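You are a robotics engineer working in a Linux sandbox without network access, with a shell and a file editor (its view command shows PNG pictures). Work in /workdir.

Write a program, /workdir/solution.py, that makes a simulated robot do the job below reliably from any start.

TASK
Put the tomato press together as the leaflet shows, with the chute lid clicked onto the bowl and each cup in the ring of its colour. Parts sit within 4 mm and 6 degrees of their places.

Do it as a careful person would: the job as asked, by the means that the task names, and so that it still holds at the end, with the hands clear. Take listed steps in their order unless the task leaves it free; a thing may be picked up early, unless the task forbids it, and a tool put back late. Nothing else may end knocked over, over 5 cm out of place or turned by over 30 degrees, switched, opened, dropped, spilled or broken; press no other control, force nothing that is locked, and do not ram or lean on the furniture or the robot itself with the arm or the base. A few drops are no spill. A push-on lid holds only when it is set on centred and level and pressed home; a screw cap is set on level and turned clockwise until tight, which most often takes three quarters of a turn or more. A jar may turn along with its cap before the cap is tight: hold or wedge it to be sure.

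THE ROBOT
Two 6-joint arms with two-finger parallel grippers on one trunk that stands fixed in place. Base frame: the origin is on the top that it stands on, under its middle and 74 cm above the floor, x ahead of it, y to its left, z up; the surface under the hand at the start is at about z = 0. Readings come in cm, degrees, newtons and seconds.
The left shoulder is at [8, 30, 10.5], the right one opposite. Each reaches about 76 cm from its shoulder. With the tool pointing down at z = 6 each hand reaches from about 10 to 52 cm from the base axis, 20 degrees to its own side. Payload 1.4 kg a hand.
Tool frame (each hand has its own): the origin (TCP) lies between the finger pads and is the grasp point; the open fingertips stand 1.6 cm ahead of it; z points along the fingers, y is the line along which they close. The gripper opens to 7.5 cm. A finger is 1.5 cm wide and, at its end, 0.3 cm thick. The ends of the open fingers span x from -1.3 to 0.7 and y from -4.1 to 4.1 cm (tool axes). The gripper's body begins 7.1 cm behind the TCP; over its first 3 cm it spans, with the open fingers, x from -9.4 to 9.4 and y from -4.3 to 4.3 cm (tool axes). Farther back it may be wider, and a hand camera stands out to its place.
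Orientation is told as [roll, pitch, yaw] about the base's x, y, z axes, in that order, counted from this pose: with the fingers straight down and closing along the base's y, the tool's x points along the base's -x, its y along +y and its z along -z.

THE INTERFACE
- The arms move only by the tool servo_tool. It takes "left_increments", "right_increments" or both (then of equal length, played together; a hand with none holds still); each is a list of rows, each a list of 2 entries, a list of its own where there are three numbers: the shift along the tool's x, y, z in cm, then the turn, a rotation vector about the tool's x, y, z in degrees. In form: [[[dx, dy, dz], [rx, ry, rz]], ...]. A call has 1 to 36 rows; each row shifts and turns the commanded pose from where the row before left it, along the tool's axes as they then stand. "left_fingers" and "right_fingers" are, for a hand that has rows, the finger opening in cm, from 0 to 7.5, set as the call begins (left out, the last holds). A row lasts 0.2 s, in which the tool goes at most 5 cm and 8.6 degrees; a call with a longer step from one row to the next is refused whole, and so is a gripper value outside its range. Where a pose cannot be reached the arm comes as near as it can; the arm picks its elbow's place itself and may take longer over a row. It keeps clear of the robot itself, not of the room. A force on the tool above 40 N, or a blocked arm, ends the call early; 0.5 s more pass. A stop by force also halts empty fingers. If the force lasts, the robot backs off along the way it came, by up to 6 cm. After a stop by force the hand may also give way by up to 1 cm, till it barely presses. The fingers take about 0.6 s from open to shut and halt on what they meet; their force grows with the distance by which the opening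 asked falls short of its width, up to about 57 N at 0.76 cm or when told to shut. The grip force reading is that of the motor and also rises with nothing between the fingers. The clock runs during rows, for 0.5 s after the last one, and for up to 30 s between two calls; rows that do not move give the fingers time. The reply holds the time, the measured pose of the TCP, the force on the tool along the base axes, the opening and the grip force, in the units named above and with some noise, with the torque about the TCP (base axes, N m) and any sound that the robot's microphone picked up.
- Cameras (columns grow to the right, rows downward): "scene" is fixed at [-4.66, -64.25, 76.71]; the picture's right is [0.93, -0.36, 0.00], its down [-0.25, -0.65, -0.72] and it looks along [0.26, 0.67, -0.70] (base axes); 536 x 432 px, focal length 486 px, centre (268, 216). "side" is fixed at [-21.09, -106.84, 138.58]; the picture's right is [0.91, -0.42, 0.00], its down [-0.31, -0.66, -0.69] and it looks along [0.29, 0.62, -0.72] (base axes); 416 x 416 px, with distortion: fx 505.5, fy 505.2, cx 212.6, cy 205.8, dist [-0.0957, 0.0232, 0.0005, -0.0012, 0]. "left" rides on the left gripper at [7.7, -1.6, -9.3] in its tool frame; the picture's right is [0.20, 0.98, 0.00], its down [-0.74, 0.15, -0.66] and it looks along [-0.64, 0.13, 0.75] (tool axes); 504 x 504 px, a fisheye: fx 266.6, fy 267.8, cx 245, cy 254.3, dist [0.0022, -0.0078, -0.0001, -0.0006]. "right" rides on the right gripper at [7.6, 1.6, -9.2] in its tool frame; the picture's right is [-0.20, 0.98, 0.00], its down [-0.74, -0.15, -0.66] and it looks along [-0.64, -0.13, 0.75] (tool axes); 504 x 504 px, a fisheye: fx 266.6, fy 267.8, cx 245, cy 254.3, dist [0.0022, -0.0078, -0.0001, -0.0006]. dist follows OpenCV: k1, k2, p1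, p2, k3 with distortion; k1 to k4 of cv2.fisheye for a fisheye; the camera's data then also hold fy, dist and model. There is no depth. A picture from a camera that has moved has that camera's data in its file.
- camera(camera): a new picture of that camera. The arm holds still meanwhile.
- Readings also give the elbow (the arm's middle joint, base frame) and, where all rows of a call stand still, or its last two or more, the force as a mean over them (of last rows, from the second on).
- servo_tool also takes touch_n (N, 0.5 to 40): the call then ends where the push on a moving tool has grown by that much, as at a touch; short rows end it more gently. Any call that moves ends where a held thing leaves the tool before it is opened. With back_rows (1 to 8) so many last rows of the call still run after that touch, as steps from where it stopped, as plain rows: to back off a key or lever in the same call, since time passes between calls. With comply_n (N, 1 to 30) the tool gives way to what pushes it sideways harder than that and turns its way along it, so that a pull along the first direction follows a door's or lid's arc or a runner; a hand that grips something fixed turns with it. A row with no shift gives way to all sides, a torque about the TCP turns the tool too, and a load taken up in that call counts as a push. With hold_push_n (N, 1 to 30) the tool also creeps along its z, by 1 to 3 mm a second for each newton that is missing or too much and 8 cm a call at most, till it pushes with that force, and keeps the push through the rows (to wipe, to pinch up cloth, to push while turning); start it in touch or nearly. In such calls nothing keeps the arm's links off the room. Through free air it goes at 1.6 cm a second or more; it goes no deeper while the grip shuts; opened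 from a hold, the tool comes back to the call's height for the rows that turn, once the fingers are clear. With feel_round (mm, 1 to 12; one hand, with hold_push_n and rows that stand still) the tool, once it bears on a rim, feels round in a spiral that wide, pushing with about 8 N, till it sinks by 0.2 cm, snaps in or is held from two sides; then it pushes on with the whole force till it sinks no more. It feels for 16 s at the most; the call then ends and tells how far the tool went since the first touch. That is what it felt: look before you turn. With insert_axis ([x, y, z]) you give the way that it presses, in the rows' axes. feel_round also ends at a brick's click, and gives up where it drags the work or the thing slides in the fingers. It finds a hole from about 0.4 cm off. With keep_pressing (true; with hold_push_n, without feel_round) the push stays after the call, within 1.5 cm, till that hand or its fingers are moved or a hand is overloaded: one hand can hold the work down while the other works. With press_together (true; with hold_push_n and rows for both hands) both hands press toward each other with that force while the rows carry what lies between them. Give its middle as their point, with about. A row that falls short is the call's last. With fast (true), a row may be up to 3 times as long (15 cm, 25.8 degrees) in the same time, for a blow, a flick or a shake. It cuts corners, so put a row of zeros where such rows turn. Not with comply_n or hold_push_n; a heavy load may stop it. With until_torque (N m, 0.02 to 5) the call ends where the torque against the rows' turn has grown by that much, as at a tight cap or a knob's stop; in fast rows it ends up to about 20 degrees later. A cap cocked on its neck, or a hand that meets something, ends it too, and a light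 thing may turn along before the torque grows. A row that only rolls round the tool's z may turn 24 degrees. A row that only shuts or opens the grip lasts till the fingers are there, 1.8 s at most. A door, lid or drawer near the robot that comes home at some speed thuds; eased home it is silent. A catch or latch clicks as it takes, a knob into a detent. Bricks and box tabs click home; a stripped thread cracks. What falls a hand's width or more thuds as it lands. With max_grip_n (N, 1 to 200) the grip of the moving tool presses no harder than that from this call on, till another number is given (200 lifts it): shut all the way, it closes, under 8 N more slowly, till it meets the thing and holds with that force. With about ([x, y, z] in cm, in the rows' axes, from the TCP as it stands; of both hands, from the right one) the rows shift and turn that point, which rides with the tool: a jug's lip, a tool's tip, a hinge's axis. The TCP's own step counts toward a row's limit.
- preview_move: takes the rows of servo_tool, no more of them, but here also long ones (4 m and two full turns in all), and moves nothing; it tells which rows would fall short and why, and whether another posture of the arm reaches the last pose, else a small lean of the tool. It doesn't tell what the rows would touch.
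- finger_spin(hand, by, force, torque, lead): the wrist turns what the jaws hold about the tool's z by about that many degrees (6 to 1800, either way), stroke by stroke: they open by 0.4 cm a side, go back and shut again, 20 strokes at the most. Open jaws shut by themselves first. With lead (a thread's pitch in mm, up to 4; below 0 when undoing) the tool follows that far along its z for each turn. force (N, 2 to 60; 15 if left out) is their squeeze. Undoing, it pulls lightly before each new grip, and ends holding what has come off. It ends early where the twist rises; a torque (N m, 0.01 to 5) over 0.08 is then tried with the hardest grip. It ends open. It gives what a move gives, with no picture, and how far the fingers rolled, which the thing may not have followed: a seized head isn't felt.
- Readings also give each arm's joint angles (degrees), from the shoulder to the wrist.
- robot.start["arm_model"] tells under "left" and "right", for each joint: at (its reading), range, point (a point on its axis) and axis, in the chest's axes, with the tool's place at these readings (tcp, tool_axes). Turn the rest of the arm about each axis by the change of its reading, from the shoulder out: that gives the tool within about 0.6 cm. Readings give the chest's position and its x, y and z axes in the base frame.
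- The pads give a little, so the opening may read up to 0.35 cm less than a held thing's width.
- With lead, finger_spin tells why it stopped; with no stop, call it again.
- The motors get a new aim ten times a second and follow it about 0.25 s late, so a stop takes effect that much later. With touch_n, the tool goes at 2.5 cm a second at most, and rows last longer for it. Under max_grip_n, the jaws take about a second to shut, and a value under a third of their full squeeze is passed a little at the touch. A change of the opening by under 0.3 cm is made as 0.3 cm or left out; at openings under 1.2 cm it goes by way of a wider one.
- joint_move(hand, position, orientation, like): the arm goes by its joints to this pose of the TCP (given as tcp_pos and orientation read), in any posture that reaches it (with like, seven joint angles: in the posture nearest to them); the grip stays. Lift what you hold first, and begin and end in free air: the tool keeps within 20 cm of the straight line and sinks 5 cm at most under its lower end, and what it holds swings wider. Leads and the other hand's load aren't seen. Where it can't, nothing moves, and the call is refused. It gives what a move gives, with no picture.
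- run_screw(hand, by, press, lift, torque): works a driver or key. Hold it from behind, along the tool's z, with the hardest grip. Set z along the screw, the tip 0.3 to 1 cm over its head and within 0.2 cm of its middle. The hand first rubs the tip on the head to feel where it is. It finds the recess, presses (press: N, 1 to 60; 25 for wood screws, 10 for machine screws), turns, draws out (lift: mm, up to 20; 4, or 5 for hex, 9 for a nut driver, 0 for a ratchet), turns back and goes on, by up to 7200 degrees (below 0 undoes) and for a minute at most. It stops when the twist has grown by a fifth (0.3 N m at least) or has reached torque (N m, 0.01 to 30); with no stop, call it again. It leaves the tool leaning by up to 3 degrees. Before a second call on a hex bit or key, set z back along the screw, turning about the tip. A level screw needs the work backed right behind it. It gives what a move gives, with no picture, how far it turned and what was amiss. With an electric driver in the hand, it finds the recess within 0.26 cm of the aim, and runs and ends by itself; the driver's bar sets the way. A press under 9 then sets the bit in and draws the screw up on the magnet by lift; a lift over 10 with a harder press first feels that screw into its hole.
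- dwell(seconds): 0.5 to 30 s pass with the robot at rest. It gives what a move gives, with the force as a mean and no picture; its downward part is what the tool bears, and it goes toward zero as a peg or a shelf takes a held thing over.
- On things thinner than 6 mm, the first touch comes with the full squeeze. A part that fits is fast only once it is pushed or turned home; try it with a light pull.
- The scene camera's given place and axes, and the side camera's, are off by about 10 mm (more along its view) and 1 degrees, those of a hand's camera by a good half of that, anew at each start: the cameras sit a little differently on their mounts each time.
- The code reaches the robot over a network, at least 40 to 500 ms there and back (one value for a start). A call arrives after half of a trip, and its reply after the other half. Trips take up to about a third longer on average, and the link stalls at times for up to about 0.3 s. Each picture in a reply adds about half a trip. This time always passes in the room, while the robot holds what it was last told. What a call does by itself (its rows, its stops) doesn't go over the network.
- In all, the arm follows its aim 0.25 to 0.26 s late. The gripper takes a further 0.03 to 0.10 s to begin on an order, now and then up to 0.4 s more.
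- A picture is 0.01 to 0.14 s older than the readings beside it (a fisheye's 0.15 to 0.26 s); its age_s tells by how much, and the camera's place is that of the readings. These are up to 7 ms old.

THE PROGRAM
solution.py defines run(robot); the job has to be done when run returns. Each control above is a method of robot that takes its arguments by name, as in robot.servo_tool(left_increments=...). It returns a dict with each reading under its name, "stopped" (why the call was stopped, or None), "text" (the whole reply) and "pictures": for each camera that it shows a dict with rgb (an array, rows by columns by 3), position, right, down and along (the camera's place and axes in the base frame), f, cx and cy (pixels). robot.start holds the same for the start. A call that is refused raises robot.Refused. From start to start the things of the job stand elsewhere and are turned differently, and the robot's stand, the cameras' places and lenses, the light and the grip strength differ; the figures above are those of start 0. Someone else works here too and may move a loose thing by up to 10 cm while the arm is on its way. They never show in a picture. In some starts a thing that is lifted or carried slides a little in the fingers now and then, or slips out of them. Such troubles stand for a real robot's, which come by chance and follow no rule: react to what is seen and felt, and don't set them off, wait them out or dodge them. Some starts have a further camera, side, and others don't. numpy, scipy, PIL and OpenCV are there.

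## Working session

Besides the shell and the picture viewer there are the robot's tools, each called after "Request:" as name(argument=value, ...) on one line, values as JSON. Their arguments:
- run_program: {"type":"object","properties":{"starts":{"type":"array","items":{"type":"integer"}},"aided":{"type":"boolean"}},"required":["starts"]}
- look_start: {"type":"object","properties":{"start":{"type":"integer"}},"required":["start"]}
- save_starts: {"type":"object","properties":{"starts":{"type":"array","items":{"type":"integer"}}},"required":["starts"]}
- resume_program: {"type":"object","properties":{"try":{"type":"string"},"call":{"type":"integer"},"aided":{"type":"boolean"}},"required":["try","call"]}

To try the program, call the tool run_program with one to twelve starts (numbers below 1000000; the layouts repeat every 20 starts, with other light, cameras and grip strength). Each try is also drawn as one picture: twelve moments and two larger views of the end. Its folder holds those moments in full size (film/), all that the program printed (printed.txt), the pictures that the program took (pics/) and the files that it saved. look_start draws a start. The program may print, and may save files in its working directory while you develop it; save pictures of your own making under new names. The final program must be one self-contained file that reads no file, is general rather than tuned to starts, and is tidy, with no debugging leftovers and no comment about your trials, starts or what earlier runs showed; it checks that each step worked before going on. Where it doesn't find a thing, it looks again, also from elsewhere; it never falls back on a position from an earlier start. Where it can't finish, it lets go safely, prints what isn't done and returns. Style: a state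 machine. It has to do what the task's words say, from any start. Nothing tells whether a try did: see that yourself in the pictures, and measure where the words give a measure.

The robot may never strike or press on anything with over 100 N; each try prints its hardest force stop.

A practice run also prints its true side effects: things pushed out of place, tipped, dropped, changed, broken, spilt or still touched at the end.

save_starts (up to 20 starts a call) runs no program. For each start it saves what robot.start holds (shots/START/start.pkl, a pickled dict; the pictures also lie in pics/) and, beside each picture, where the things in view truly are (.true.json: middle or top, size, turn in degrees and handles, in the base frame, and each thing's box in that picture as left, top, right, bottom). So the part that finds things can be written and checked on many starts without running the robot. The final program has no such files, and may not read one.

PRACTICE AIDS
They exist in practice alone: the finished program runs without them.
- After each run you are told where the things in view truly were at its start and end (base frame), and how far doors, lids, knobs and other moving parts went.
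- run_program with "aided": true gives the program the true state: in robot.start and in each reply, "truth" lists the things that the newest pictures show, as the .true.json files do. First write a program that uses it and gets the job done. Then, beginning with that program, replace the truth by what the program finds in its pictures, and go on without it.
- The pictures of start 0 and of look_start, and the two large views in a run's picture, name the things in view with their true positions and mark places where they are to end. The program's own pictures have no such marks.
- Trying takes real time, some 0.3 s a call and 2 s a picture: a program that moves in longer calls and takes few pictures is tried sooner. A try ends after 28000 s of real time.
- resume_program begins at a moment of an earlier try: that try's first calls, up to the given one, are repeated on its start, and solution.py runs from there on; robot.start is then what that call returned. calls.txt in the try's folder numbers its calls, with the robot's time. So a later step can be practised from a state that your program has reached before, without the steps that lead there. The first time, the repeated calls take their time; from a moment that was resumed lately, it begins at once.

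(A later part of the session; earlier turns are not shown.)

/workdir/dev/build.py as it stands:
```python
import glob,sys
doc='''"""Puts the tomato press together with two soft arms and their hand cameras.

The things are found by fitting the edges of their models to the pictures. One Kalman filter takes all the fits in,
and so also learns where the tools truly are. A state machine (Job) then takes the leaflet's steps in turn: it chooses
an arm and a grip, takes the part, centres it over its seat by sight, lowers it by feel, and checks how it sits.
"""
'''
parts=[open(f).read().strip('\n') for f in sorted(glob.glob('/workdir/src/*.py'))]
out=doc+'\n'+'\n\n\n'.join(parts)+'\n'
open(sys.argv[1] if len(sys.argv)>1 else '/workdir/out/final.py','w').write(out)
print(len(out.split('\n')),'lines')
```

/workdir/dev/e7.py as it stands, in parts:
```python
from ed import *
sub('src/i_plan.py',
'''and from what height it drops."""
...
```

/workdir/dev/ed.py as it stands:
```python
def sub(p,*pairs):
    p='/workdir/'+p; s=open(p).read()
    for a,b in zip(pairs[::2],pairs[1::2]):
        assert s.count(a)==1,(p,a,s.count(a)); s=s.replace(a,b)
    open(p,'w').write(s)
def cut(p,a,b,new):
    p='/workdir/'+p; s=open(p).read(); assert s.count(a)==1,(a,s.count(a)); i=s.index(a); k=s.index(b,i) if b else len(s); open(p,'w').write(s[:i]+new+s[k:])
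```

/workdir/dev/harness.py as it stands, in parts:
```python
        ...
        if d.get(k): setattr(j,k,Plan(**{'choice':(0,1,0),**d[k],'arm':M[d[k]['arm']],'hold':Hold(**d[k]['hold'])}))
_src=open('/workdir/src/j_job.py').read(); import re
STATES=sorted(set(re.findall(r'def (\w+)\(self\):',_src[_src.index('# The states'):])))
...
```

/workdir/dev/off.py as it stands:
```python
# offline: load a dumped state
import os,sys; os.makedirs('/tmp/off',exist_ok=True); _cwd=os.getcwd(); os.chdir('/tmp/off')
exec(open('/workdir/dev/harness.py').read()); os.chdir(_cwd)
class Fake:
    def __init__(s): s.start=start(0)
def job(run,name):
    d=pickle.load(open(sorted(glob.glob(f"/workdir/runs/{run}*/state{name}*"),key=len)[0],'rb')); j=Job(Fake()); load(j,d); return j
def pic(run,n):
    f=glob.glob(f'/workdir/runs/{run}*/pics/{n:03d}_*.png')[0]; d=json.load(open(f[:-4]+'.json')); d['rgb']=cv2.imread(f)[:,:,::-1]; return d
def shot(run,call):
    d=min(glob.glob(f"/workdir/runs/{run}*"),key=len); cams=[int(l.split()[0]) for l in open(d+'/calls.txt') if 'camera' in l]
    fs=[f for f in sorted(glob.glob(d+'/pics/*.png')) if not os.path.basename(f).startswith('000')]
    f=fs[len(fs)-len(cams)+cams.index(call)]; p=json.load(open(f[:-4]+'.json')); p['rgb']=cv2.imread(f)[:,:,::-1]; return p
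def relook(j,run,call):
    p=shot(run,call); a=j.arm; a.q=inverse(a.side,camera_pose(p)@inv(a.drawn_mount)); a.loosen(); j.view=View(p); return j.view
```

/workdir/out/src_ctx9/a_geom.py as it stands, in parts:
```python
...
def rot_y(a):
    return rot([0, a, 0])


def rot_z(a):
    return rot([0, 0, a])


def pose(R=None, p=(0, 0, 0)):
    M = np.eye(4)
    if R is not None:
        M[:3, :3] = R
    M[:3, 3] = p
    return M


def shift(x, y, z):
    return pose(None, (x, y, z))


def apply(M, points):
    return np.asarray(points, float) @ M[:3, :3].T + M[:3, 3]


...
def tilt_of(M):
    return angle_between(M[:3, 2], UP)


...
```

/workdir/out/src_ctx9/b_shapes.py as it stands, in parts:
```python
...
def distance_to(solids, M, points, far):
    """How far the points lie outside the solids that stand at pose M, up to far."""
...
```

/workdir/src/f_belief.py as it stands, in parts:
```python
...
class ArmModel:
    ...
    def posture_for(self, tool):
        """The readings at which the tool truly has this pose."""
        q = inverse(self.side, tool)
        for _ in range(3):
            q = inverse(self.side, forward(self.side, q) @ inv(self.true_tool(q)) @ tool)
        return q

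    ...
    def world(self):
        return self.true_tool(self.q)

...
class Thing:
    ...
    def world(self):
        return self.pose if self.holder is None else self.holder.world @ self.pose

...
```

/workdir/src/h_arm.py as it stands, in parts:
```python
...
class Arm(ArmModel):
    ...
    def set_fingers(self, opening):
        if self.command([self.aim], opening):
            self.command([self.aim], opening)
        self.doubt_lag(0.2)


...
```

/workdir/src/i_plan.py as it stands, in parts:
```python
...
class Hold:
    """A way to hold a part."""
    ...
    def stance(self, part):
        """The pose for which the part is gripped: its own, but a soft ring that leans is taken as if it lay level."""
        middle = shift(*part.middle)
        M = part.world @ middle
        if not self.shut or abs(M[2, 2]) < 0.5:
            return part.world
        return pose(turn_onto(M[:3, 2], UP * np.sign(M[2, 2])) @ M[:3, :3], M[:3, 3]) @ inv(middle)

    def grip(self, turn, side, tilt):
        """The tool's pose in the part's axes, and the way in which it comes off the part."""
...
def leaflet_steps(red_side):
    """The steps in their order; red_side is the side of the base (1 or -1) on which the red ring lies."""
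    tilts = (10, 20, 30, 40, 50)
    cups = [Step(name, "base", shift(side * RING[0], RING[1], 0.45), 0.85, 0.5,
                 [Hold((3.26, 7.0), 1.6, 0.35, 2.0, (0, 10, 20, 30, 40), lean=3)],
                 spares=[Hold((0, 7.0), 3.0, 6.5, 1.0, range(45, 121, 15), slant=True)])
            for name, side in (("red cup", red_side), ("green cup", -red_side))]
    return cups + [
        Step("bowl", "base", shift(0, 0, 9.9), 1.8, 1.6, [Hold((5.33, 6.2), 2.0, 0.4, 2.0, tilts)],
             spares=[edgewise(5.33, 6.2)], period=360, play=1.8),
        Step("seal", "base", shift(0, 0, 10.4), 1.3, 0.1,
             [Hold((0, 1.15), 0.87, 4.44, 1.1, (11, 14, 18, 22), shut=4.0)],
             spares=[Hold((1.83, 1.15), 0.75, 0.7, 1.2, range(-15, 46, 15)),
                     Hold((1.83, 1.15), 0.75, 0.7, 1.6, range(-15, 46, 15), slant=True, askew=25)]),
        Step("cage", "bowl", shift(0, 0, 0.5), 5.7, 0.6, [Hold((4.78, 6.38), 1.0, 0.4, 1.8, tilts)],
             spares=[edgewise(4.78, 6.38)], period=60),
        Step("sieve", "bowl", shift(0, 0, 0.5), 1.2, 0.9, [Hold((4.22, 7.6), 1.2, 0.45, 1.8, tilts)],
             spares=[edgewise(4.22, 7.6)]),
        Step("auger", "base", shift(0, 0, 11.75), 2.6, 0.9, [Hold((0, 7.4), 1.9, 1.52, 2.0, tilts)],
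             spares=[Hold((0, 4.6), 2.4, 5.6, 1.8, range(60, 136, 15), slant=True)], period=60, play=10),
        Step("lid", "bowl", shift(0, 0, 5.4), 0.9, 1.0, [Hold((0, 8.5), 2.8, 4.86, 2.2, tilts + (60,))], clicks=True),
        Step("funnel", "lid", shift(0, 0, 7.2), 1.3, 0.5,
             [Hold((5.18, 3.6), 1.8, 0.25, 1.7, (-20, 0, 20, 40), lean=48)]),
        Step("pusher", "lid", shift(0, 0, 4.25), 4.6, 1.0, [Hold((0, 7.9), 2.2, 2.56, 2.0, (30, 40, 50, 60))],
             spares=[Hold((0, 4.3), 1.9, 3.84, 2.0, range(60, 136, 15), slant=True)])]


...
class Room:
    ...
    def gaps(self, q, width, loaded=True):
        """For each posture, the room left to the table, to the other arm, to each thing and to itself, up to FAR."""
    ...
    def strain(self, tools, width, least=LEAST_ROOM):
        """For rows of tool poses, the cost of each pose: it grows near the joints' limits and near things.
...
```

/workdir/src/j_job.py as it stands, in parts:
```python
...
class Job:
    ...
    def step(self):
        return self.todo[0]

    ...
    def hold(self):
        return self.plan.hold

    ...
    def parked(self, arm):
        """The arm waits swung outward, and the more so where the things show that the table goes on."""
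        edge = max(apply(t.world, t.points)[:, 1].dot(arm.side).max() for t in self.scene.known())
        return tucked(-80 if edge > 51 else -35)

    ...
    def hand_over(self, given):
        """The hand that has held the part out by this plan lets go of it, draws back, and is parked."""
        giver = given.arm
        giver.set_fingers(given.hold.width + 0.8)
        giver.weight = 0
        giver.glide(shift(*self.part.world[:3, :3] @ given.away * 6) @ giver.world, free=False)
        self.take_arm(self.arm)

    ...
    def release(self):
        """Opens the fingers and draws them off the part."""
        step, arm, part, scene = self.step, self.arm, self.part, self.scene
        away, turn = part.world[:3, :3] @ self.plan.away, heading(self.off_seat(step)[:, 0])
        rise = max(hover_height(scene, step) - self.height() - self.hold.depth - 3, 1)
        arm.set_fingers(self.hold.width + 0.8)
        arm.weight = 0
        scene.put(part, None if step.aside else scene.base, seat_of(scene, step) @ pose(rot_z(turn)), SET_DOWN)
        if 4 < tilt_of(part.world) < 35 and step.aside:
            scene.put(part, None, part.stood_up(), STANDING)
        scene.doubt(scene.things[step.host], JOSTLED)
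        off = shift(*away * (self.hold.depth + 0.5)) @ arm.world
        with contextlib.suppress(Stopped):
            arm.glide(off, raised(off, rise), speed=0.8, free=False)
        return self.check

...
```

```bash
cd /workdir && grep -v "move#" runs/029_start9/log.txt | cut -c1-120 | head -60
```

```text
choose #177 seal 1s
  plan left tilt 14 drop 0.3 cost 13.1
turn_over #177 seal 1s
reach #177 seal aside 9s
  look51#181 l True seal 0.82/101 d0.15 a0.5; green cup 0.67/45 d0.13 a0.2; red cup 0.72/132 d0.19 a0.3; base 0.75/261 d
     truth 13.10 -7.73 1.60 [-0.7, 3.9] tilt 145 yaw 126.0 | est 13.10 -7.61 1.45 yaw -176
  plan left tilt 155 drop 0.0 cost 10.2
grasp #181 seal aside 40s
  look52#183 l True seal 0.75/101 d0.04 a0.0; green cup 0.67/27 d0.05 a0.1; red cup 0.74/138 d0.10 a0.4; base 0.76/226 d
     truth 13.10 -7.73 1.60 [-0.7, 3.9] tilt 145 yaw 126.0 | est 13.10 -7.62 1.46 yaw -176
    fingers 0.00 -> 0.93 58.6
  look53#188 l True seal 0.74/89 d0.66 a16.0; green cup 0.70/26 d0.04 a0.0; red cup 0.72/138 d0.16 a0.3; base 0.77/211 d
     inhand -0.02 0.04 0.49 -3.06 -15.69 -0.03 | off seat -10.90 -23.22 4.44 tilt 64.7 yaw -105.0
     truth 12.80 -7.80 3.40 [1.6, 5.3] tilt 156 yaw 132.0 | est 12.80 -7.67 3.26 yaw -177
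carry #188 seal aside 63s
  look54#191 l True seal 0.69/85 d0.16 a1.3
     inhand -0.00 0.14 0.60 -3.64 -14.64 -0.14 | off seat -0.35 2.59 -0.13 tilt 1.7 yaw -0.1
     truth 9.43 2.86 29.80 [26.7, 32.9] tilt 90 yaw 88.0 | est 9.27 3.04 29.67 yaw 87
  plan left tilt 180 drop 0.0 cost 10.2
choose #191 seal aside 88s
!! seal: no grip takes it from where it is to its seat
relay #191 seal 89s
reach #191 seal aside 100s
  look55#193 r True seal 0.70/111 d0.45 a0.7; bowl 0.73/154 d0.19 a0.5
     off seat -9.70 10.68 29.22 tilt 89.2 yaw 87.8
     truth 9.23 2.87 29.80 [26.6, 32.9] tilt 90 yaw 90.0 | est 9.02 3.02 29.58 yaw 88
  plan right tilt 15 drop 0.5 cost 8.7
grasp #193 seal aside 138s
  look56#195 r True seal 0.70/108 d0.11 a0.5; bowl 0.74/156 d0.14 a0.2
     off seat -9.70 10.68 29.21 tilt 89.4 yaw 88.2
     truth 9.23 2.87 29.70 [26.6, 32.8] tilt 90 yaw 90.0 | est 9.02 3.02 29.57 yaw 88
    fingers 4.00 -> 4.22 22.0
    ## servo_tool {'left_fingers': 1.5} stopped in row 1 (right hand): the held thing left the tool; the commanded pose 
    fingers 1.50 -> 1.48 0.0
  look57#205 r True seal 0.68/99 d0.13 a2.1; bowl 0.79/145 d0.16 a0.1
     inhand -0.03 -0.04 -0.00 -0.14 2.35 -0.77 | off seat -9.50 10.16 31.44 tilt 89.7 yaw 90.2
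     truth 9.29 2.26 31.90 [28.8, 35.0] tilt 90 yaw 89.0 | est 9.22 2.51 31.79 yaw 90
carry #205 seal aside 203s
  look58#208 r True seal 0.76/99 d0.05 a0.1; red cup 0.71/29 d0.17 a0.2; base 0.72/117 d0.12 a0.2; lid 0.81/200 d0.12 a0
     inhand -0.03 -0.04 -0.00 -0.20 2.45 -0.86 | off seat -0.09 -0.24 2.79 tilt 0.2 yaw 160.1
     truth 18.30 -7.99 3.90 [3.2, 4.5] tilt 1 yaw -154.0 | est 18.04 -7.78 3.71 yaw 160
  plan right tilt 15 drop 0.5 cost 8.7
enter #208 seal aside 229s
  look59#210 r True seal 0.81/99 d0.05 a0.1; base 0.84/99 d0.13 a0.1; lid 0.80/193 d0.11 a0.2
     inhand -0.02 -0.04 -0.01 -0.15 2.48 -0.89 | off seat 0.17 -0.03 1.38 tilt 0.2 yaw 160.1
     truth 18.51 -7.80 2.50 [1.8, 3.1] tilt 1 yaw -154.0 | est 18.31 -7.56 2.30 yaw 160
lower #212 seal aside 245s
release #213 seal aside 248s
    fingers 5.24 -> 5.26 0.1
check #215 seal aside 253s
  look60#216 r True seal 0.87/109 d0.19 a0.2; red cup 0.79/30 d0.14 a0.0; base 0.81/141 d0.10 a0.2; bowl 0.63/19 d0.02 a
     truth 18.42 -7.60 1.00 [0.4, 1.6] tilt 0 yaw -154.0 | est 18.23 -7.33 0.82 yaw 160
choose #216 seal 256s
  plan left tilt 14 drop 0.5 cost 12.8
reach #216 seal 257s
  look61#220 l True seal 0.87/84 d0.32 a0.8; red cup 0.81/58 d0.22 a0.2; base 0.78/165 d0.14 a0.1; funnel 0.57/31 d0.06 
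     truth 18.42 -7.60 1.00 [0.4, 1.6] tilt 0 yaw -154.0 | est 18.40 -7.39 0.86 yaw 160
  plan left tilt 14 drop 0.5 cost 12.9
grasp #220 seal 290s
    find funnel  False 
```

```bash
cd /workdir/dev && cat > ed1.py <<'E'
from ed import *
sub('src/j_job.py',"giver.set_fingers(given.hold.width + 0.8)","giver.set_fingers(given.hold.width + given.hold.gape)",
"arm.set_fingers(self.hold.width + 0.8)","arm.set_fingers(self.hold.width + (self.hold.gape if step.aside else 0.8))")
sub('src/i_plan.py',"Hold((1.83, 1.15), 0.75, 0.7, 1.2, range(-15, 46, 15)),","Hold((1.83, 1.15), 0.75, 0.7, 1.5, range(-15, 46, 15)),")
E
python ed1.py; cd ..; echo '{}' > dev/cfg.json; python dev/build.py solution.py; awk 'length>120' solution.py; wc -l solution.py; cp solution.py out/cand10.py
```

```text
2301 lines
2300 solution.py
```

Request:
run_program(starts=[100,101,102,103,104,105,106,107,108,109])

```text
start 100: the program ran to its end; ended at 634 s after 247 calls; force stops 0; side effects: none; picture: runs/030_start100/film.png
truly, at the start (base frame, cm): tomato press base middle [33.2, 8.8, 7.5], turned -86.0 degrees; green skin cup middle [21.4, -11.8, 3.9], turned 87.0 degrees; red sauce cup middle [24.9, -22.2, 3.9], turned -86.0 degrees; press bowl middle [37.2, 46.3, 3.5], turned -86.0 degrees; shaft seal middle [23.4, 28.2, 1.0], turned -86.0 degrees; wiper cage middle [38.1, 30.5, 3.6], turned 17.0 degrees; sieve basket middle [19.8, 45.9, 4.2], turned -115.0 degrees; press auger middle [22.9, -34.3, 4.1], turned -12.0 degrees; feed funnel middle [40.6, -29.0, 2.2], turned -86.0 degrees; tomato pusher middle [20.9, 35.2, 4.4], turned 107.0 degrees; chute lid middle [36.8, -15.9, 4.7], turned 91.0 degrees; white drying tray middle [33.3, -21.7, 0.6], turned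 -86.0 degrees; green drying tray middle [31.5, 38.7, 0.6], turned -86.0 degrees; press leaflet middle [60.4, 10.5, 13.3], turned -86.0 degrees
truly, at the end (base frame, cm): tomato press base middle [33.2, 8.8, 7.5], turned -86.0 degrees; green skin cup middle [26.4, 14.3, 4.0], turned 112.0 degrees; red sauce cup middle [27.0, 2.7, 4.0], turned -99.0 degrees; press bowl middle [35.8, 9.0, 13.1], turned -87.0 degrees; shaft seal middle [36.2, 9.0, 11.1], turned -9.0 degrees; wiper cage middle [36.2, 9.0, 13.7], turned -27.0 degrees; sieve basket middle [36.1, 9.1, 14.3], turned 124.0 degrees; press auger middle [36.2, 9.1, 15.6], turned -27.0 degrees; feed funnel middle [36.2, 9.0, 24.5], turned -77.0 degrees; tomato pusher middle [36.1, 9.0, 23.7], turned -11.0 degrees; chute lid middle [36.3, 9.0, 19.7], turned 105.0 degrees; green drying tray middle [31.5, 38.7, 0.6], turned -86.0 degrees; white drying tray middle [33.3, -21.7, 0.6], turned -86.0 degrees; press leaflet middle [60.4, 10.5, 13.3], turned -86.0 degrees
sieve: it isn't where it was
The press is put together.

start 101: the program ran to its end; ended at 692 s after 271 calls; force stops 0; side effects: none; picture: runs/030_start101/film.png
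truly, at the start (base frame, cm): tomato press base middle [33.2, 8.8, 7.5], turned -86.0 degrees; green skin cup middle [29.0, -13.0, 3.9], turned -136.0 degrees; red sauce cup middle [27.8, -24.3, 3.9], turned -86.0 degrees; press bowl middle [35.0, 46.7, 3.5], turned -83.0 degrees; shaft seal middle [25.7, 26.6, 1.0], turned -17.0 degrees; wiper cage middle [36.2, 29.5, 3.6], turned -164.0 degrees; sieve basket middle [20.0, 46.5, 4.2], turned -83.0 degrees; press auger middle [18.1, -31.3, 3.7], turned 160.0 degrees; feed funnel middle [47.3, -34.6, 2.2], turned -105.0 degrees; tomato pusher middle [21.2, 36.2, 4.4], turned -83.0 degrees; chute lid middle [42.6, -15.8, 4.7], turned -86.0 degrees; white drying tray middle [36.4, -23.7, 0.6], turned -86.0 degrees; green drying tray middle [29.8, 38.8, 0.6], turned -83.0 degrees; press leaflet middle [60.1, 9.8, 13.3], turned -90.0 degrees
truly, at the end (base frame, cm): tomato press base middle [33.2, 8.8, 7.5], turned -86.0 degrees; green skin cup middle [26.6, 14.1, 4.0], turned -126.0 degrees; red sauce cup middle [27.1, 2.7, 4.0], turned -71.0 degrees; press bowl middle [35.8, 9.0, 13.1], turned -86.0 degrees; shaft seal middle [36.2, 9.0, 11.1], turned 70.0 degrees; wiper cage middle [36.3, 8.9, 13.7], turned -146.0 degrees; sieve basket middle [36.2, 9.0, 14.3], turned 134.0 degrees; press auger middle [36.2, 9.0, 15.6], turned -148.0 degrees; feed funnel middle [36.2, 9.0, 24.5], turned -10.0 degrees; tomato pusher middle [36.2, 8.9, 23.7], turned -111.0 degrees; chute lid middle [36.2, 9.0, 19.7], turned -65.0 degrees; white drying tray middle [36.4, -23.7, 0.6], turned -86.0 degrees; green drying tray middle [29.8, 38.8, 0.6], turned -83.0 degrees
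auger: no grip takes it from where it is to its seat
The press is put together.

start 102: the program ran to its end; ended at 525 s after 218 calls; force stops 0; side effects: none; picture: runs/030_start102/film.png
truly, at the start (base frame, cm): tomato press base middle [33.2, -1.2, 7.5], turned -86.0 degrees; green skin cup middle [27.8, -20.4, 3.9], turned 24.0 degrees; red sauce cup middle [25.0, -31.8, 3.9], turned -92.0 degrees; press bowl middle [37.6, 35.9, 3.5], turned -86.0 degrees; shaft seal middle [28.7, 18.8, 1.0], turned 92.0 degrees; wiper cage middle [39.4, 20.4, 3.6], turned -86.0 degrees; sieve basket middle [21.1, 39.3, 4.2], turned -156.0 degrees; press auger middle [27.6, -42.5, 4.1], turned 72.0 degrees; feed funnel middle [42.5, -44.1, 2.2], turned 13.0 degrees; tomato pusher middle [19.9, 18.9, 4.4], turned -151.0 degrees; chute lid middle [40.6, -25.0, 4.7], turned -92.0 degrees; white drying tray middle [33.5, -32.1, 0.6], turned -92.0 degrees; green drying tray middle [31.9, 28.3, 0.6], turned -86.0 degrees; press leaflet middle [60.1, -0.1, 13.3], turned -90.0 degrees
truly, at the end (base frame, cm): tomato press base middle [33.2, -1.2, 7.5], turned -86.0 degrees; green skin cup middle [26.6, 4.2, 4.0], turned 79.0 degrees; red sauce cup middle [27.3, -7.4, 4.0], turned -84.0 degrees; press bowl middle [35.7, -1.0, 13.1], turned -87.0 degrees; shaft seal middle [36.2, -1.0, 11.1], turned 24.0 degrees; wiper cage middle [36.1, -1.1, 13.7], turned -86.0 degrees; sieve basket middle [36.3, -0.9, 14.3], turned 54.0 degrees; press auger middle [36.2, -1.0, 15.6], turned -146.0 degrees; feed funnel middle [36.0, -1.0, 24.5], turned 112.0 degrees; tomato pusher middle [36.1, -0.9, 23.7], turned 177.0 degrees; chute lid middle [36.1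, -0.9, 19.7], turned -66.0 degrees; green drying tray middle [31.9, 28.3, 0.6], turned -86.0 degrees; white drying tray middle [33.5, -32.1, 0.6], turned -92.0 degrees
The press is put together.

start 103: the program ran to its end; ended at 628 s after 260 calls; force stops 0; side effects: none; picture: runs/030_start103/film.png
truly, at the start (base frame, cm): tomato press base middle [33.2, 18.8, 7.5], turned -86.0 degrees; green skin cup middle [27.1, -4.9, 3.9], turned -84.0 degrees; red sauce cup middle [27.9, -18.0, 3.9], turned 29.0 degrees; press bowl middle [38.2, 55.5, 3.5], turned -88.0 degrees; shaft seal middle [20.3, 35.6, 1.0], turned -45.0 degrees; wiper cage middle [36.0, 40.2, 3.6], turned -84.0 degrees; sieve basket middle [23.2, 56.6, 4.2], turned -88.0 degrees; press auger middle [11.2, -17.2, 3.7], turned 180.0 degrees; feed funnel middle [44.9, -24.0, 2.2], turned 172.0 degrees; tomato pusher middle [23.5, 46.3, 4.4], turned -88.0 degrees; chute lid middle [42.6, -6.0, 4.7], turned -84.0 degrees; white drying tray middle [36.5, -14.0, 0.6], turned -84.0 degrees; press leaflet middle [59.8, 22.6, 13.3], turned -90.0 degrees; green drying tray middle [32.3, 48.1, 0.6], turned -88.0 degrees
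truly, at the end (base frame, cm): tomato press base middle [33.2, 18.8, 7.5], turned -86.0 degrees; green skin cup middle [26.5, 24.2, 4.0], turned -56.0 degrees; red sauce cup middle [27.2, 12.8, 4.0], turned 74.0 degrees; press bowl middle [35.8, 18.9, 13.1], turned -87.0 degrees; wiper cage middle [36.3, 19.0, 13.7], turned -147.0 degrees; sieve basket middle [36.1, 18.9, 14.3], turned -165.0 degrees; press auger middle [36.2, 19.1, 15.6], turned -86.0 degrees; feed funnel middle [36.3, 19.0, 24.5], turned -177.0 degrees; tomato pusher middle [36.3, 19.0, 23.7], turned 137.0 degrees; chute lid middle [36.3, 19.0, 19.7], turned -63.0 degrees; green drying tray middle [32.3, 48.1, 0.6], turned -88.0 degrees; white drying tray middle [36.5, -14.0, 0.6], turned -84.0 degrees; press leaflet middle [59.8, 22.6, 13.3], turned -90.0 degrees
red cup: it isn't where it was
seal: no grip takes it from where it is to its seat
The press is put together.

start 104: the program ran to its end; ended at 275 s after 99 calls; force stops 0; side effects: none; picture: runs/030_start104/film.png
truly, at the start (base frame, cm): tomato press base middle [32.6, 9.0, 7.5], turned -88.0 degrees; green skin cup middle [23.5, -14.1, 3.9], turned 12.0 degrees; red sauce cup middle [26.9, -25.3, 3.9], turned -86.0 degrees; press bowl middle [37.6, 45.8, 3.5], turned -86.0 degrees; shaft seal middle [30.1, 35.5, 1.0], turned 173.0 degrees; wiper cage middle [39.4, 30.3, 3.6], turned -86.0 degrees; sieve basket middle [20.4, 46.6, 4.2], turned 71.0 degrees; press auger middle [30.7, -34.9, 4.1], turned -86.0 degrees; feed funnel middle [45.4, -33.3, 2.2], turned 41.0 degrees; tomato pusher middle [20.2, 26.4, 4.4], turned 22.0 degrees; chute lid middle [41.7, -16.9, 4.7], turned -86.0 degrees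; white drying tray middle [35.4, -24.7, 0.6], turned -86.0 degrees; green drying tray middle [31.9, 38.2, 0.6], turned -86.0 degrees; press leaflet middle [60.4, 10.5, 13.3], turned -86.0 degrees
truly, at the end (base frame, cm): tomato press base middle [32.6, 9.0, 7.5], turned -88.0 degrees; green skin cup middle [26.1, 14.5, 4.0], turned 36.0 degrees; red sauce cup middle [26.3, 3.0, 4.0], turned -92.0 degrees; press bowl middle [35.2, 9.1, 13.1], turned -89.0 degrees; shaft seal middle [33.1, 10.7, 11.8], turned 138.0 degrees; wiper cage middle [39.4, 30.3, 3.6], turned -86.0 degrees; sieve basket middle [20.4, 46.6, 4.2], turned 71.0 degrees; press auger middle [30.7, -34.9, 4.1], turned -86.0 degrees; feed funnel middle [45.4, -33.3, 2.2], turned 41.0 degrees; tomato pusher middle [20.2, 26.4, 4.4], turned 22.0 degrees; chute lid middle [41.7, -16.9, 4.7], turned -86.0 degrees; white drying tray middle [35.4, -24.7, 0.6], turned -86.0 degrees; green drying tray middle [31.9, 38.2, 0.6], turned -86.0 degrees; press leaflet middle [60.4, 10.5, 13.3], turned -86.0 degrees
seal: it left the fingers over its seat
seal: it doesn't sit right
seal: no grip takes it from where it is to its seat
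Not put in place: seal, cage, sieve, auger, lid, funnel, pusher.

start 105: the program ran to its end; ended at 590 s after 264 calls; force stops 0; side effects: none; picture: runs/030_start105/film.png
truly, at the start (base frame, cm): tomato press base middle [32.3, 14.0, 7.5], turned -86.0 degrees; green skin cup middle [24.0, -11.4, 3.9], turned 67.0 degrees; red sauce cup middle [31.8, -29.9, 3.9], turned -170.0 degrees; press bowl middle [37.6, 50.9, 3.5], turned -86.0 degrees; shaft seal middle [22.1, 34.8, 1.0], turned -175.0 degrees; wiper cage middle [39.4, 35.4, 3.6], turned -86.0 degrees; sieve basket middle [22.6, 51.5, 4.2], turned -86.0 degrees; press auger middle [16.4, -24.1, 3.7], turned 120.0 degrees; feed funnel middle [47.4, -27.6, 2.2], turned -85.0 degrees; tomato pusher middle [23.2, 41.2, 4.4], turned -86.0 degrees; chute lid middle [41.4, -9.6, 4.7], turned -84.0 degrees; white drying tray middle [35.3, -17.6, 0.6], turned -84.0 degrees; green drying tray middle [31.9, 43.3, 0.6], turned -86.0 degrees; press leaflet middle [60.5, 16.1, 13.3], turned -91.0 degrees
truly, at the end (base frame, cm): tomato press base middle [32.3, 14.0, 7.5], turned -86.0 degrees; green skin cup middle [25.6, 19.2, 4.0], turned 91.0 degrees; red sauce cup middle [26.2, 7.9, 4.0], turned -146.0 degrees; press bowl middle [34.9, 14.2, 13.1], turned -87.0 degrees; shaft seal middle [35.3, 14.2, 11.1], turned 145.0 degrees; wiper cage middle [35.5, 14.2, 13.7], turned -147.0 degrees; feed funnel middle [35.3, 14.2, 24.5], turned 9.0 degrees; tomato pusher middle [35.4, 14.3, 23.7], turned 126.0 degrees; chute lid middle [35.4, 14.2, 19.7], turned -68.0 degrees; green drying tray middle [31.9, 43.3, 0.6], turned -86.0 degrees; white drying tray middle [35.3,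 -17.6, 0.6], turned -84.0 degrees; press leaflet middle [60.5, 16.1, 13.3], turned -91.0 degrees
seal: no grip takes it from where it is to its seat
The press is put together.

start 106: the program ran to its end; ended at 527 s after 223 calls; force stops 0; side effects: none; picture: runs/030_start106/film.png
truly, at the start (base frame, cm): tomato press base middle [32.5, 18.6, 7.5], turned -88.0 degrees; green skin cup middle [26.5, -1.2, 3.9], turned -86.0 degrees; red sauce cup middle [27.7, -19.9, 3.9], turned -116.0 degrees; press bowl middle [37.6, 55.9, 3.5], turned -86.0 degrees; shaft seal middle [29.8, 43.4, 1.0], turned -175.0 degrees; wiper cage middle [39.4, 40.4, 3.6], turned -86.0 degrees; sieve basket middle [22.6, 56.5, 4.2], turned -86.0 degrees; press auger middle [6.9, -10.8, 3.7], turned 139.0 degrees; feed funnel middle [41.9, -22.4, 2.2], turned -157.0 degrees; tomato pusher middle [23.2, 46.2, 4.4], turned -86.0 degrees; chute lid middle [41.9, -2.8, 4.7], turned -86.0 degrees; green drying tray middle [31.9, 48.3, 0.6], turned -86.0 degrees; white drying tray middle [35.6, -10.6, 0.6], turned -86.0 degrees
truly, at the end (base frame, cm): tomato press base middle [32.5, 18.6, 7.5], turned -88.0 degrees; green skin cup middle [25.9, 24.2, 4.0], turned -61.0 degrees; red sauce cup middle [26.3, 12.7, 4.0], turned -124.0 degrees; press bowl middle [35.1, 18.8, 13.1], turned -89.0 degrees; shaft seal middle [35.5, 18.8, 11.1], turned 177.0 degrees; wiper cage middle [35.7, 18.8, 13.7], turned -147.0 degrees; sieve basket middle [35.5, 18.9, 14.3], turned -165.0 degrees; press auger middle [35.5, 18.8, 15.6], turned -148.0 degrees; feed funnel middle [35.6, 18.8, 24.5], turned -136.0 degrees; tomato pusher middle [35.6, 18.9, 23.7],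 turned 147.0 degrees; chute lid middle [35.6, 18.8, 19.7], turned -59.0 degrees; green drying tray middle [31.9, 48.3, 0.6], turned -86.0 degrees; white drying tray middle [35.6, -10.6, 0.6], turned -86.0 degrees; press leaflet middle [60.4, 20.5, 13.3], turned -86.0 degrees
The press is put together.

start 107: the program ran to its end; ended at 541 s after 223 calls; force stops 0; side effects: none; picture: runs/030_start107/film.png
truly, at the start (base frame, cm): tomato press base middle [33.2, 8.8, 7.5], turned -86.0 degrees; green skin cup middle [25.9, -10.5, 3.9], turned 139.0 degrees; red sauce cup middle [25.7, -22.3, 3.9], turned -85.0 degrees; press bowl middle [37.6, 45.9, 3.5], turned -86.0 degrees; shaft seal middle [29.7, 34.4, 1.0], turned -93.0 degrees; wiper cage middle [39.4, 30.4, 3.6], turned -86.0 degrees; sieve basket middle [20.3, 49.3, 4.2], turned -2.0 degrees; press auger middle [23.3, -31.8, 4.1], turned -171.0 degrees; feed funnel middle [41.7, -28.7, 2.2], turned -85.0 degrees; tomato pusher middle [21.9, 37.6, 4.4], turned -37.0 degrees; chute lid middle [40.4, -13.6, 4.7], turned -85.0 degrees; white drying tray middle [34.2, -21.6, 0.6], turned -85.0 degrees; green drying tray middle [31.9, 38.3, 0.6], turned -86.0 degrees; press leaflet middle [60.4, 10.5, 13.3], turned -86.0 degrees
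truly, at the end (base frame, cm): tomato press base middle [33.2, 8.8, 7.5], turned -86.0 degrees; green skin cup middle [26.6, 14.2, 4.0], turned 174.0 degrees; red sauce cup middle [27.2, 2.8, 4.0], turned -99.0 degrees; press bowl middle [35.8, 8.9, 13.1], turned -85.0 degrees; shaft seal middle [36.2, 8.9, 11.1], turned -120.0 degrees; wiper cage middle [36.2, 9.0, 13.7], turned -85.0 degrees; sieve basket middle [36.2, 9.1, 14.3], turned -141.0 degrees; press auger middle [36.2, 9.0, 15.6], turned -145.0 degrees; feed funnel middle [36.2, 9.0, 24.5], turned -78.0 degrees; tomato pusher middle [36.2, 8.9, 23.7], turned -169.0 degrees; chute lid middle [36.3, 8.9, 19.7], turned -78.0 degrees; green drying tray middle [31.9, 38.3, 0.6], turned -86.0 degrees; white drying tray middle [34.2, -21.6, 0.6], turned -85.0 degrees; press leaflet middle [60.4, 10.5, 13.3], turned -86.0 degrees
The press is put together.

start 108: the program ran to its end; ended at 736 s after 290 calls; force stops 0; side effects: none; picture: runs/030_start108/film.png
truly, at the start (base frame, cm): tomato press base middle [33.2, 18.8, 7.5], turned -86.0 degrees; green skin cup middle [25.9, -7.4, 3.9], turned 85.0 degrees; red sauce cup middle [30.6, -19.0, 3.9], turned 130.0 degrees; press bowl middle [35.8, 56.2, 3.5], turned -92.0 degrees; shaft seal middle [19.0, 40.7, 1.0], turned -38.0 degrees; wiper cage middle [36.2, 40.6, 3.6], turned -92.0 degrees; sieve basket middle [19.4, 60.5, 4.2], turned -51.0 degrees; press auger middle [10.6, -11.3, 3.7], turned -142.0 degrees; feed funnel middle [46.0, -21.7, 2.2], turned 152.0 degrees; tomato pusher middle [20.6, 47.8, 4.4], turned -92.0 degrees; chute lid middle [39.2, -4.6, 4.7], turned 149.0 degrees; press leaflet middle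 [59.8, 26.9, 13.3], turned -87.0 degrees; white drying tray middle [35.6, -10.6, 0.6], turned -86.0 degrees; green drying tray middle [29.4, 49.2, 0.6], turned -92.0 degrees
truly, at the end (base frame, cm): tomato press base middle [33.2, 18.8, 7.5], turned -86.0 degrees; green skin cup middle [26.5, 24.1, 4.0], turned 116.0 degrees; red sauce cup middle [27.3, 12.7, 4.0], turned 144.0 degrees; press bowl middle [35.8, 18.9, 13.1], turned -86.0 degrees; shaft seal middle [36.2, 19.0, 11.1], turned 149.0 degrees; wiper cage middle [36.3, 18.9, 13.7], turned -146.0 degrees; sieve basket middle [36.2, 19.2, 14.3], turned -151.0 degrees; press auger middle [36.3, 19.0, 15.6], turned -86.0 degrees; feed funnel middle [36.2, 18.9, 24.5], turned 162.0 degrees; tomato pusher middle [36.1, 18.9, 23.7], turned 20.0 degrees; chute lid middle [36.2, 18.9, 19.7], turned 172.0 degrees; green drying tray middle [29.4, 49.2, 0.6], turned -92.0 degrees; press leaflet middle [59.8, 26.9, 13.3], turned -87.0 degrees; white drying tray middle [35.6, -10.6, 0.6], turned -86.0 degrees
seal: it isn't in the fingers
pusher: no grip takes it from where it is to its seat
pusher: no grip takes it from where it is to its seat
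The press is put together.

start 109: the program ran to its end; ended at 593 s after 238 calls; force stops 0; side effects: none; picture: runs/030_start109/film.png
truly, at the start (base frame, cm): tomato press base middle [33.2, 8.8, 7.5], turned -86.0 degrees; green skin cup middle [27.5, -10.7, 3.9], turned 22.0 degrees; red sauce cup middle [25.9, -20.6, 3.9], turned -90.0 degrees; press bowl middle [36.2, 46.1, 3.5], turned -85.0 degrees; shaft seal middle [25.7, 27.3, 1.0], turned 31.0 degrees; wiper cage middle [38.4, 30.6, 3.6], turned -85.0 degrees; sieve basket middle [20.9, 48.5, 4.2], turned -16.0 degrees; press auger middle [23.4, -31.9, 4.1], turned -58.0 degrees; feed funnel middle [36.2, -30.3, 2.2], turned 87.0 degrees; tomato pusher middle [22.0, 36.0, 4.4], turned -85.0 degrees; chute lid middle [41.2, -13.2, 4.7], turned -90.0 degrees; white drying tray middle [34.4, -20.6, 0.6], turned -90.0 degrees; green drying tray middle [30.7, 38.4, 0.6], turned -85.0 degrees; press leaflet middle [60.4, 10.5, 13.3], turned -86.0 degrees
truly, at the end (base frame, cm): tomato press base middle [33.2, 8.8, 7.5], turned -86.0 degrees; green skin cup middle [26.5, 14.1, 4.0], turned 45.0 degrees; red sauce cup middle [27.2, 2.8, 4.0], turned -88.0 degrees; press bowl middle [35.8, 9.1, 13.1], turned -87.0 degrees; shaft seal middle [36.2, 9.1, 11.1], turned 111.0 degrees; wiper cage middle [36.4, 9.1, 13.7], turned -87.0 degrees; sieve basket middle [36.2, 9.0, 14.3], turned -155.0 degrees; press auger middle [36.2, 9.0, 15.6], turned -25.0 degrees; feed funnel middle [36.2, 9.1, 24.5], turned 106.0 degrees; tomato pusher middle [36.2, 9.1, 23.7], turned -76.0 degrees; chute lid middle [36.3, 9.1, 19.7], turned -84.0 degrees; green drying tray middle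 [30.7, 38.4, 0.6], turned -85.0 degrees; white drying tray middle [34.4, -20.6, 0.6], turned -90.0 degrees; press leaflet middle [60.4, 10.5, 13.3], turned -86.0 degrees
The press is put together.
```

```bash
cd /workdir && tail -n 22 runs/030_start104/calls.txt | cut -c1-150; ls runs/030_start104/pics | grep png | tail -6; python - <<'E'
import cv2,glob,numpy as np
fs=sorted(glob.glob('/workdir/runs/030_start104/pics/*.png'))[-4:]
cv2.imwrite('/workdir/out/a.png',np.hstack([cv2.resize(cv2.imread(f),(400,400)) for f in fs]))
E
```

```text
78 221.0 s servo_tool
79 222.5 s servo_tool
80 224.8 s servo_tool
81 224.9 s camera
82 232.1 s servo_tool
83 232.2 s camera
84 235.6 s servo_tool
85 235.7 s camera
86 238.2 s servo_tool
87 239.8 s servo_tool
88 240.8 s servo_tool
89 242.7 s servo_tool
90 242.8 s camera
91 250.3 s servo_tool
92 250.4 s camera
93 253.2 s servo_tool
94 254.8 s servo_tool
95 254.9 s camera
96 258.7 s servo_tool
97 258.8 s camera
98 274.6 s servo_tool
99 274.6 s camera
109_left.png
115_left.png
117_left.png
121_left.png
123_left.png
126_left.png
```

View /workdir/out/a.png

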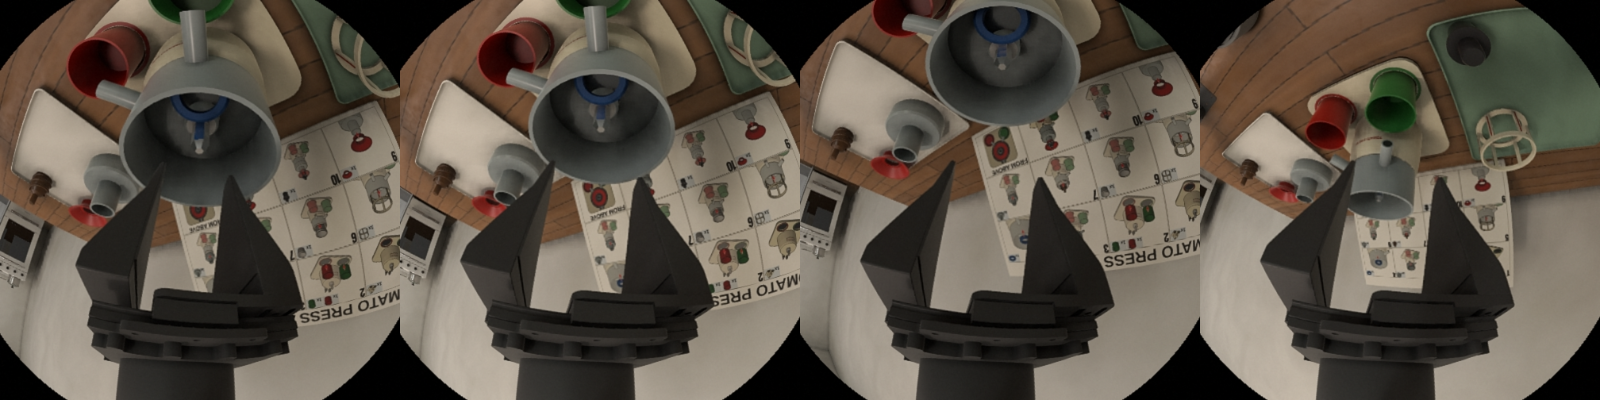

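```bash
cd /workdir/dev && export OMP_NUM_THREADS=1 OPENBLAS_NUM_THREADS=1 && cat > t45.py <<'E'
from off import *
import builtins,sys
print=lambda *a,**k:None
def takes(j,a,hold,least):
    room=j.room(a); part=j.part; best=(np.inf,)
    for tilt,side in itertools.product(hold.tilts,(-1,1) if hold.lip[0] else (1,)):
        grips,aways=(np.array(v) for v in zip(*(hold.grip(turn,side,tilt) for turn in TURNS)))
        backs=np.array([[shift(*away*d) for d in (0,hold.depth,hold.depth+STAND_OFF)] for away in aways])
        tools=hold.stance(part)@backs@grips[:,None]
        take=room.strain(tools,hold.width+hold.gape,least).max(1); k=take.argmin()
        if take[k]<best[0]:
            q=a.posture_for(tools[k]); best=(take[k],tilt,tilt_of(tools[k,0]@pose(TOOL_DOWN)),room.gaps(q,hold.width+hold.gape,False).min(),(tools[k,0]@[0,0,1.6,1]-j.scene.base.world[:,3])[:3].round(1))
    return best
j=job(sys.argv[1],sys.argv[2]); t=j.part; j.todo=[x for x in j.todo if not x.aside]
for a in j.arms.values(): a.q=j.parked(a)
B=j.scene.base.world
for az in (0,90,148,210,270):
    R=rot_z(az)@rot_y(24); c=B[:3,3]*[1,1,0]+rot_z(az)@[2.95,0,11.8]
    j.scene.put(t,None,pose(R,c-R@t.middle),STANDING)
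    builtins.print('az',az,'room',[round(distance_to(x.bulk,x.world,apply(t.world,t.points),3).min(),2) for x in (j.scene.base,j.scene.things['bowl'])])
    T=range(-30,46,10)
    for name,h in [(f'pinch{k}',Hold((1.83,1.15),0.75,0.7,1.2,T,slant=True,askew=k)) for k in (-25,0,25)]+[('inside',Hold((0,1.15),0.9,0,0,T,slant=True,askew=0)),('insideL',Hold((0,1.15),0.9,0,0,T,slant=True,shut=1)),('across',Hold((0,1.15),0.87,4.44,0.8,T,shut=4))]:
        out=[]
        for a in j.arms.values():
            b=takes(j,a,h,-0.15); out.append('-' if b[0]==np.inf else 'cost %.0f t %d/%.0f gap %.2f %s'%b)
        builtins.print('  ',name,out,flush=True)
E
python t45.py 027_start9 101_choose
```

```text
az 0 room [np.float64(0.19), np.float64(0.09)]
   pinch-25 ['cost 12 t 20/19 gap -0.13 [ 3.1 -2.2 11.6]', '-']
   pinch0 ['cost 10 t 40/22 gap 0.14 [ 2.  -1.6 11.9]', '-']
   pinch25 ['cost 9 t 40/23 gap 0.16 [ 2.  -1.2 12. ]', 'cost 11 t 30/19 gap -0.01 [ 2.6 -1.5 11.8]']
   inside ['cost 11 t 30/15 gap -0.13 [ 2.8  0.  11.5]', '-']
   insideL ['cost 8 t 20/20 gap 0.15 [ 2.9  0.1 11.4]', 'cost 11 t 30/30 gap -0.10 [ 2.9 -0.  11.4]']
   across ['cost 8 t 40/40 gap 0.15 [ 3.   0.  11.4]', 'cost 9 t 40/40 gap 0.15 [ 3.   0.  11.4]']
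az 90 room [np.float64(0.23), np.float64(0.1)]
   pinch-25 ['cost 10 t 10/10 gap 0.07 [-0.2  4.9 10.8]', '-']
   pinch0 ['cost 11 t 40/22 gap 0.14 [ 1.6  2.  11.9]', '-']
   pinch25 ['cost 10 t -10/12 gap 0.14 [-1.4  2.3 12. ]', 'cost 12 t 40/26 gap -0.15 [-1.5  2.9 11.6]']
   inside ['cost 10 t 20/28 gap -0.07 [-0.1  2.8 11.5]', '-']
   insideL ['cost 8 t 20/20 gap 0.15 [-0.1  2.9 11.4]', 'cost 11 t 30/30 gap -0.10 [-0.   2.9 11.4]']
   across ['cost 10 t 30/30 gap -0.07 [ 0.   3.  11.5]', 'cost 8 t 40/40 gap 0.14 [ 0.   3.  11.4]']
az 148 room [np.float64(0.26), np.float64(0.1)]
   pinch-25 ['cost 12 t 10/39 gap -0.14 [-4.   0.  11.5]', 'cost 13 t 20/28 gap -0.13 [-0.9  3.1 11.9]']
   pinch0 ['cost 11 t 10/33 gap -0.15 [-1.   2.6 11.9]', 'cost 12 t 40/26 gap 0.14 [-0.8  2.2 12. ]']
   pinch25 ['cost 10 t 0/31 gap -0.14 [-1.7  2.8 11.7]', 'cost 11 t 0/20 gap 0.09 [-2.6  0.  12. ]']
   inside ['cost 9 t 10/34 gap -0.12 [-2.5  1.6 11.4]', 'cost 10 t 30/31 gap -0.08 [-2.4  1.4 11.5]']
   insideL ['cost 9 t 10/10 gap 0.06 [-2.5  1.8 11.5]', 'cost 10 t 30/30 gap -0.07 [-2.5  1.5 11.4]']
   across ['cost 10 t 20/20 gap -0.06 [-2.6  1.7 11.5]', 'cost 11 t 40/40 gap -0.14 [-2.4  1.6 11.4]']
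az 210 room [np.float64(0.27), np.float64(0.08)]
   pinch-25 ['cost 11 t 20/12 gap 0.00 [-4.5 -1.6 10.9]', 'cost 12 t 20/50 gap -0.14 [-3.7  0.4 11.6]']
   pinch0 ['cost 10 t 40/22 gap 0.14 [-1.  -2.4 11.9]', 'cost 11 t 10/34 gap -0.15 [-1.2 -2.8 11.8]']
   pinch25 ['cost 10 t -10/12 gap 0.14 [-2.7  0.1 12. ]', 'cost 11 t 30/55 gap -0.09 [-1.4 -2.5 11.9]']
   inside ['cost 9 t 20/33 gap -0.15 [-2.5 -1.3 11.5]', 'cost 9 t 20/33 gap -0.15 [-2.4 -1.5 11.5]']
   insideL ['cost 8 t 20/20 gap 0.15 [-2.6 -1.4 11.4]', 'cost 10 t 30/30 gap -0.11 [-2.6 -1.5 11.4]']
   across ['cost 10 t 20/20 gap -0.06 [-2.7 -1.5 11.5]', 'cost 10 t 30/30 gap -0.09 [-2.6 -1.5 11.5]']
az 270 room [np.float64(0.23), np.float64(0.1)]
   pinch-25 ['cost 10 t 10/10 gap 0.07 [-0.2 -4.9 10.8]', 'cost 11 t 20/24 gap 0.08 [ 0.3 -4.9 10.8]']
   pinch0 ['cost 10 t 40/22 gap 0.14 [ 1.6 -2.  11.9]', 'cost 11 t 40/63 gap -0.07 [-1.7 -2.2 11.9]']
   pinch25 ['cost 10 t 40/23 gap 0.16 [ 1.2 -2.  12. ]', 'cost 11 t 30/55 gap -0.10 [-1.4 -2.5 11.9]']
   inside ['cost 10 t 30/8 gap -0.11 [-0.  -2.8 11.5]', 'cost 10 t 10/34 gap -0.12 [ 0.  -3.  11.4]']
   insideL ['cost 8 t 20/20 gap 0.15 [-0.1 -2.9 11.4]', 'cost 10 t 30/30 gap -0.07 [-0.  -3.  11.4]']
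   across ['cost 8 t 40/40 gap 0.13 [ 0.  -3.  11.4]', 'cost 10 t 30/30 gap -0.09 [ 0.  -3.  11.5]']
```

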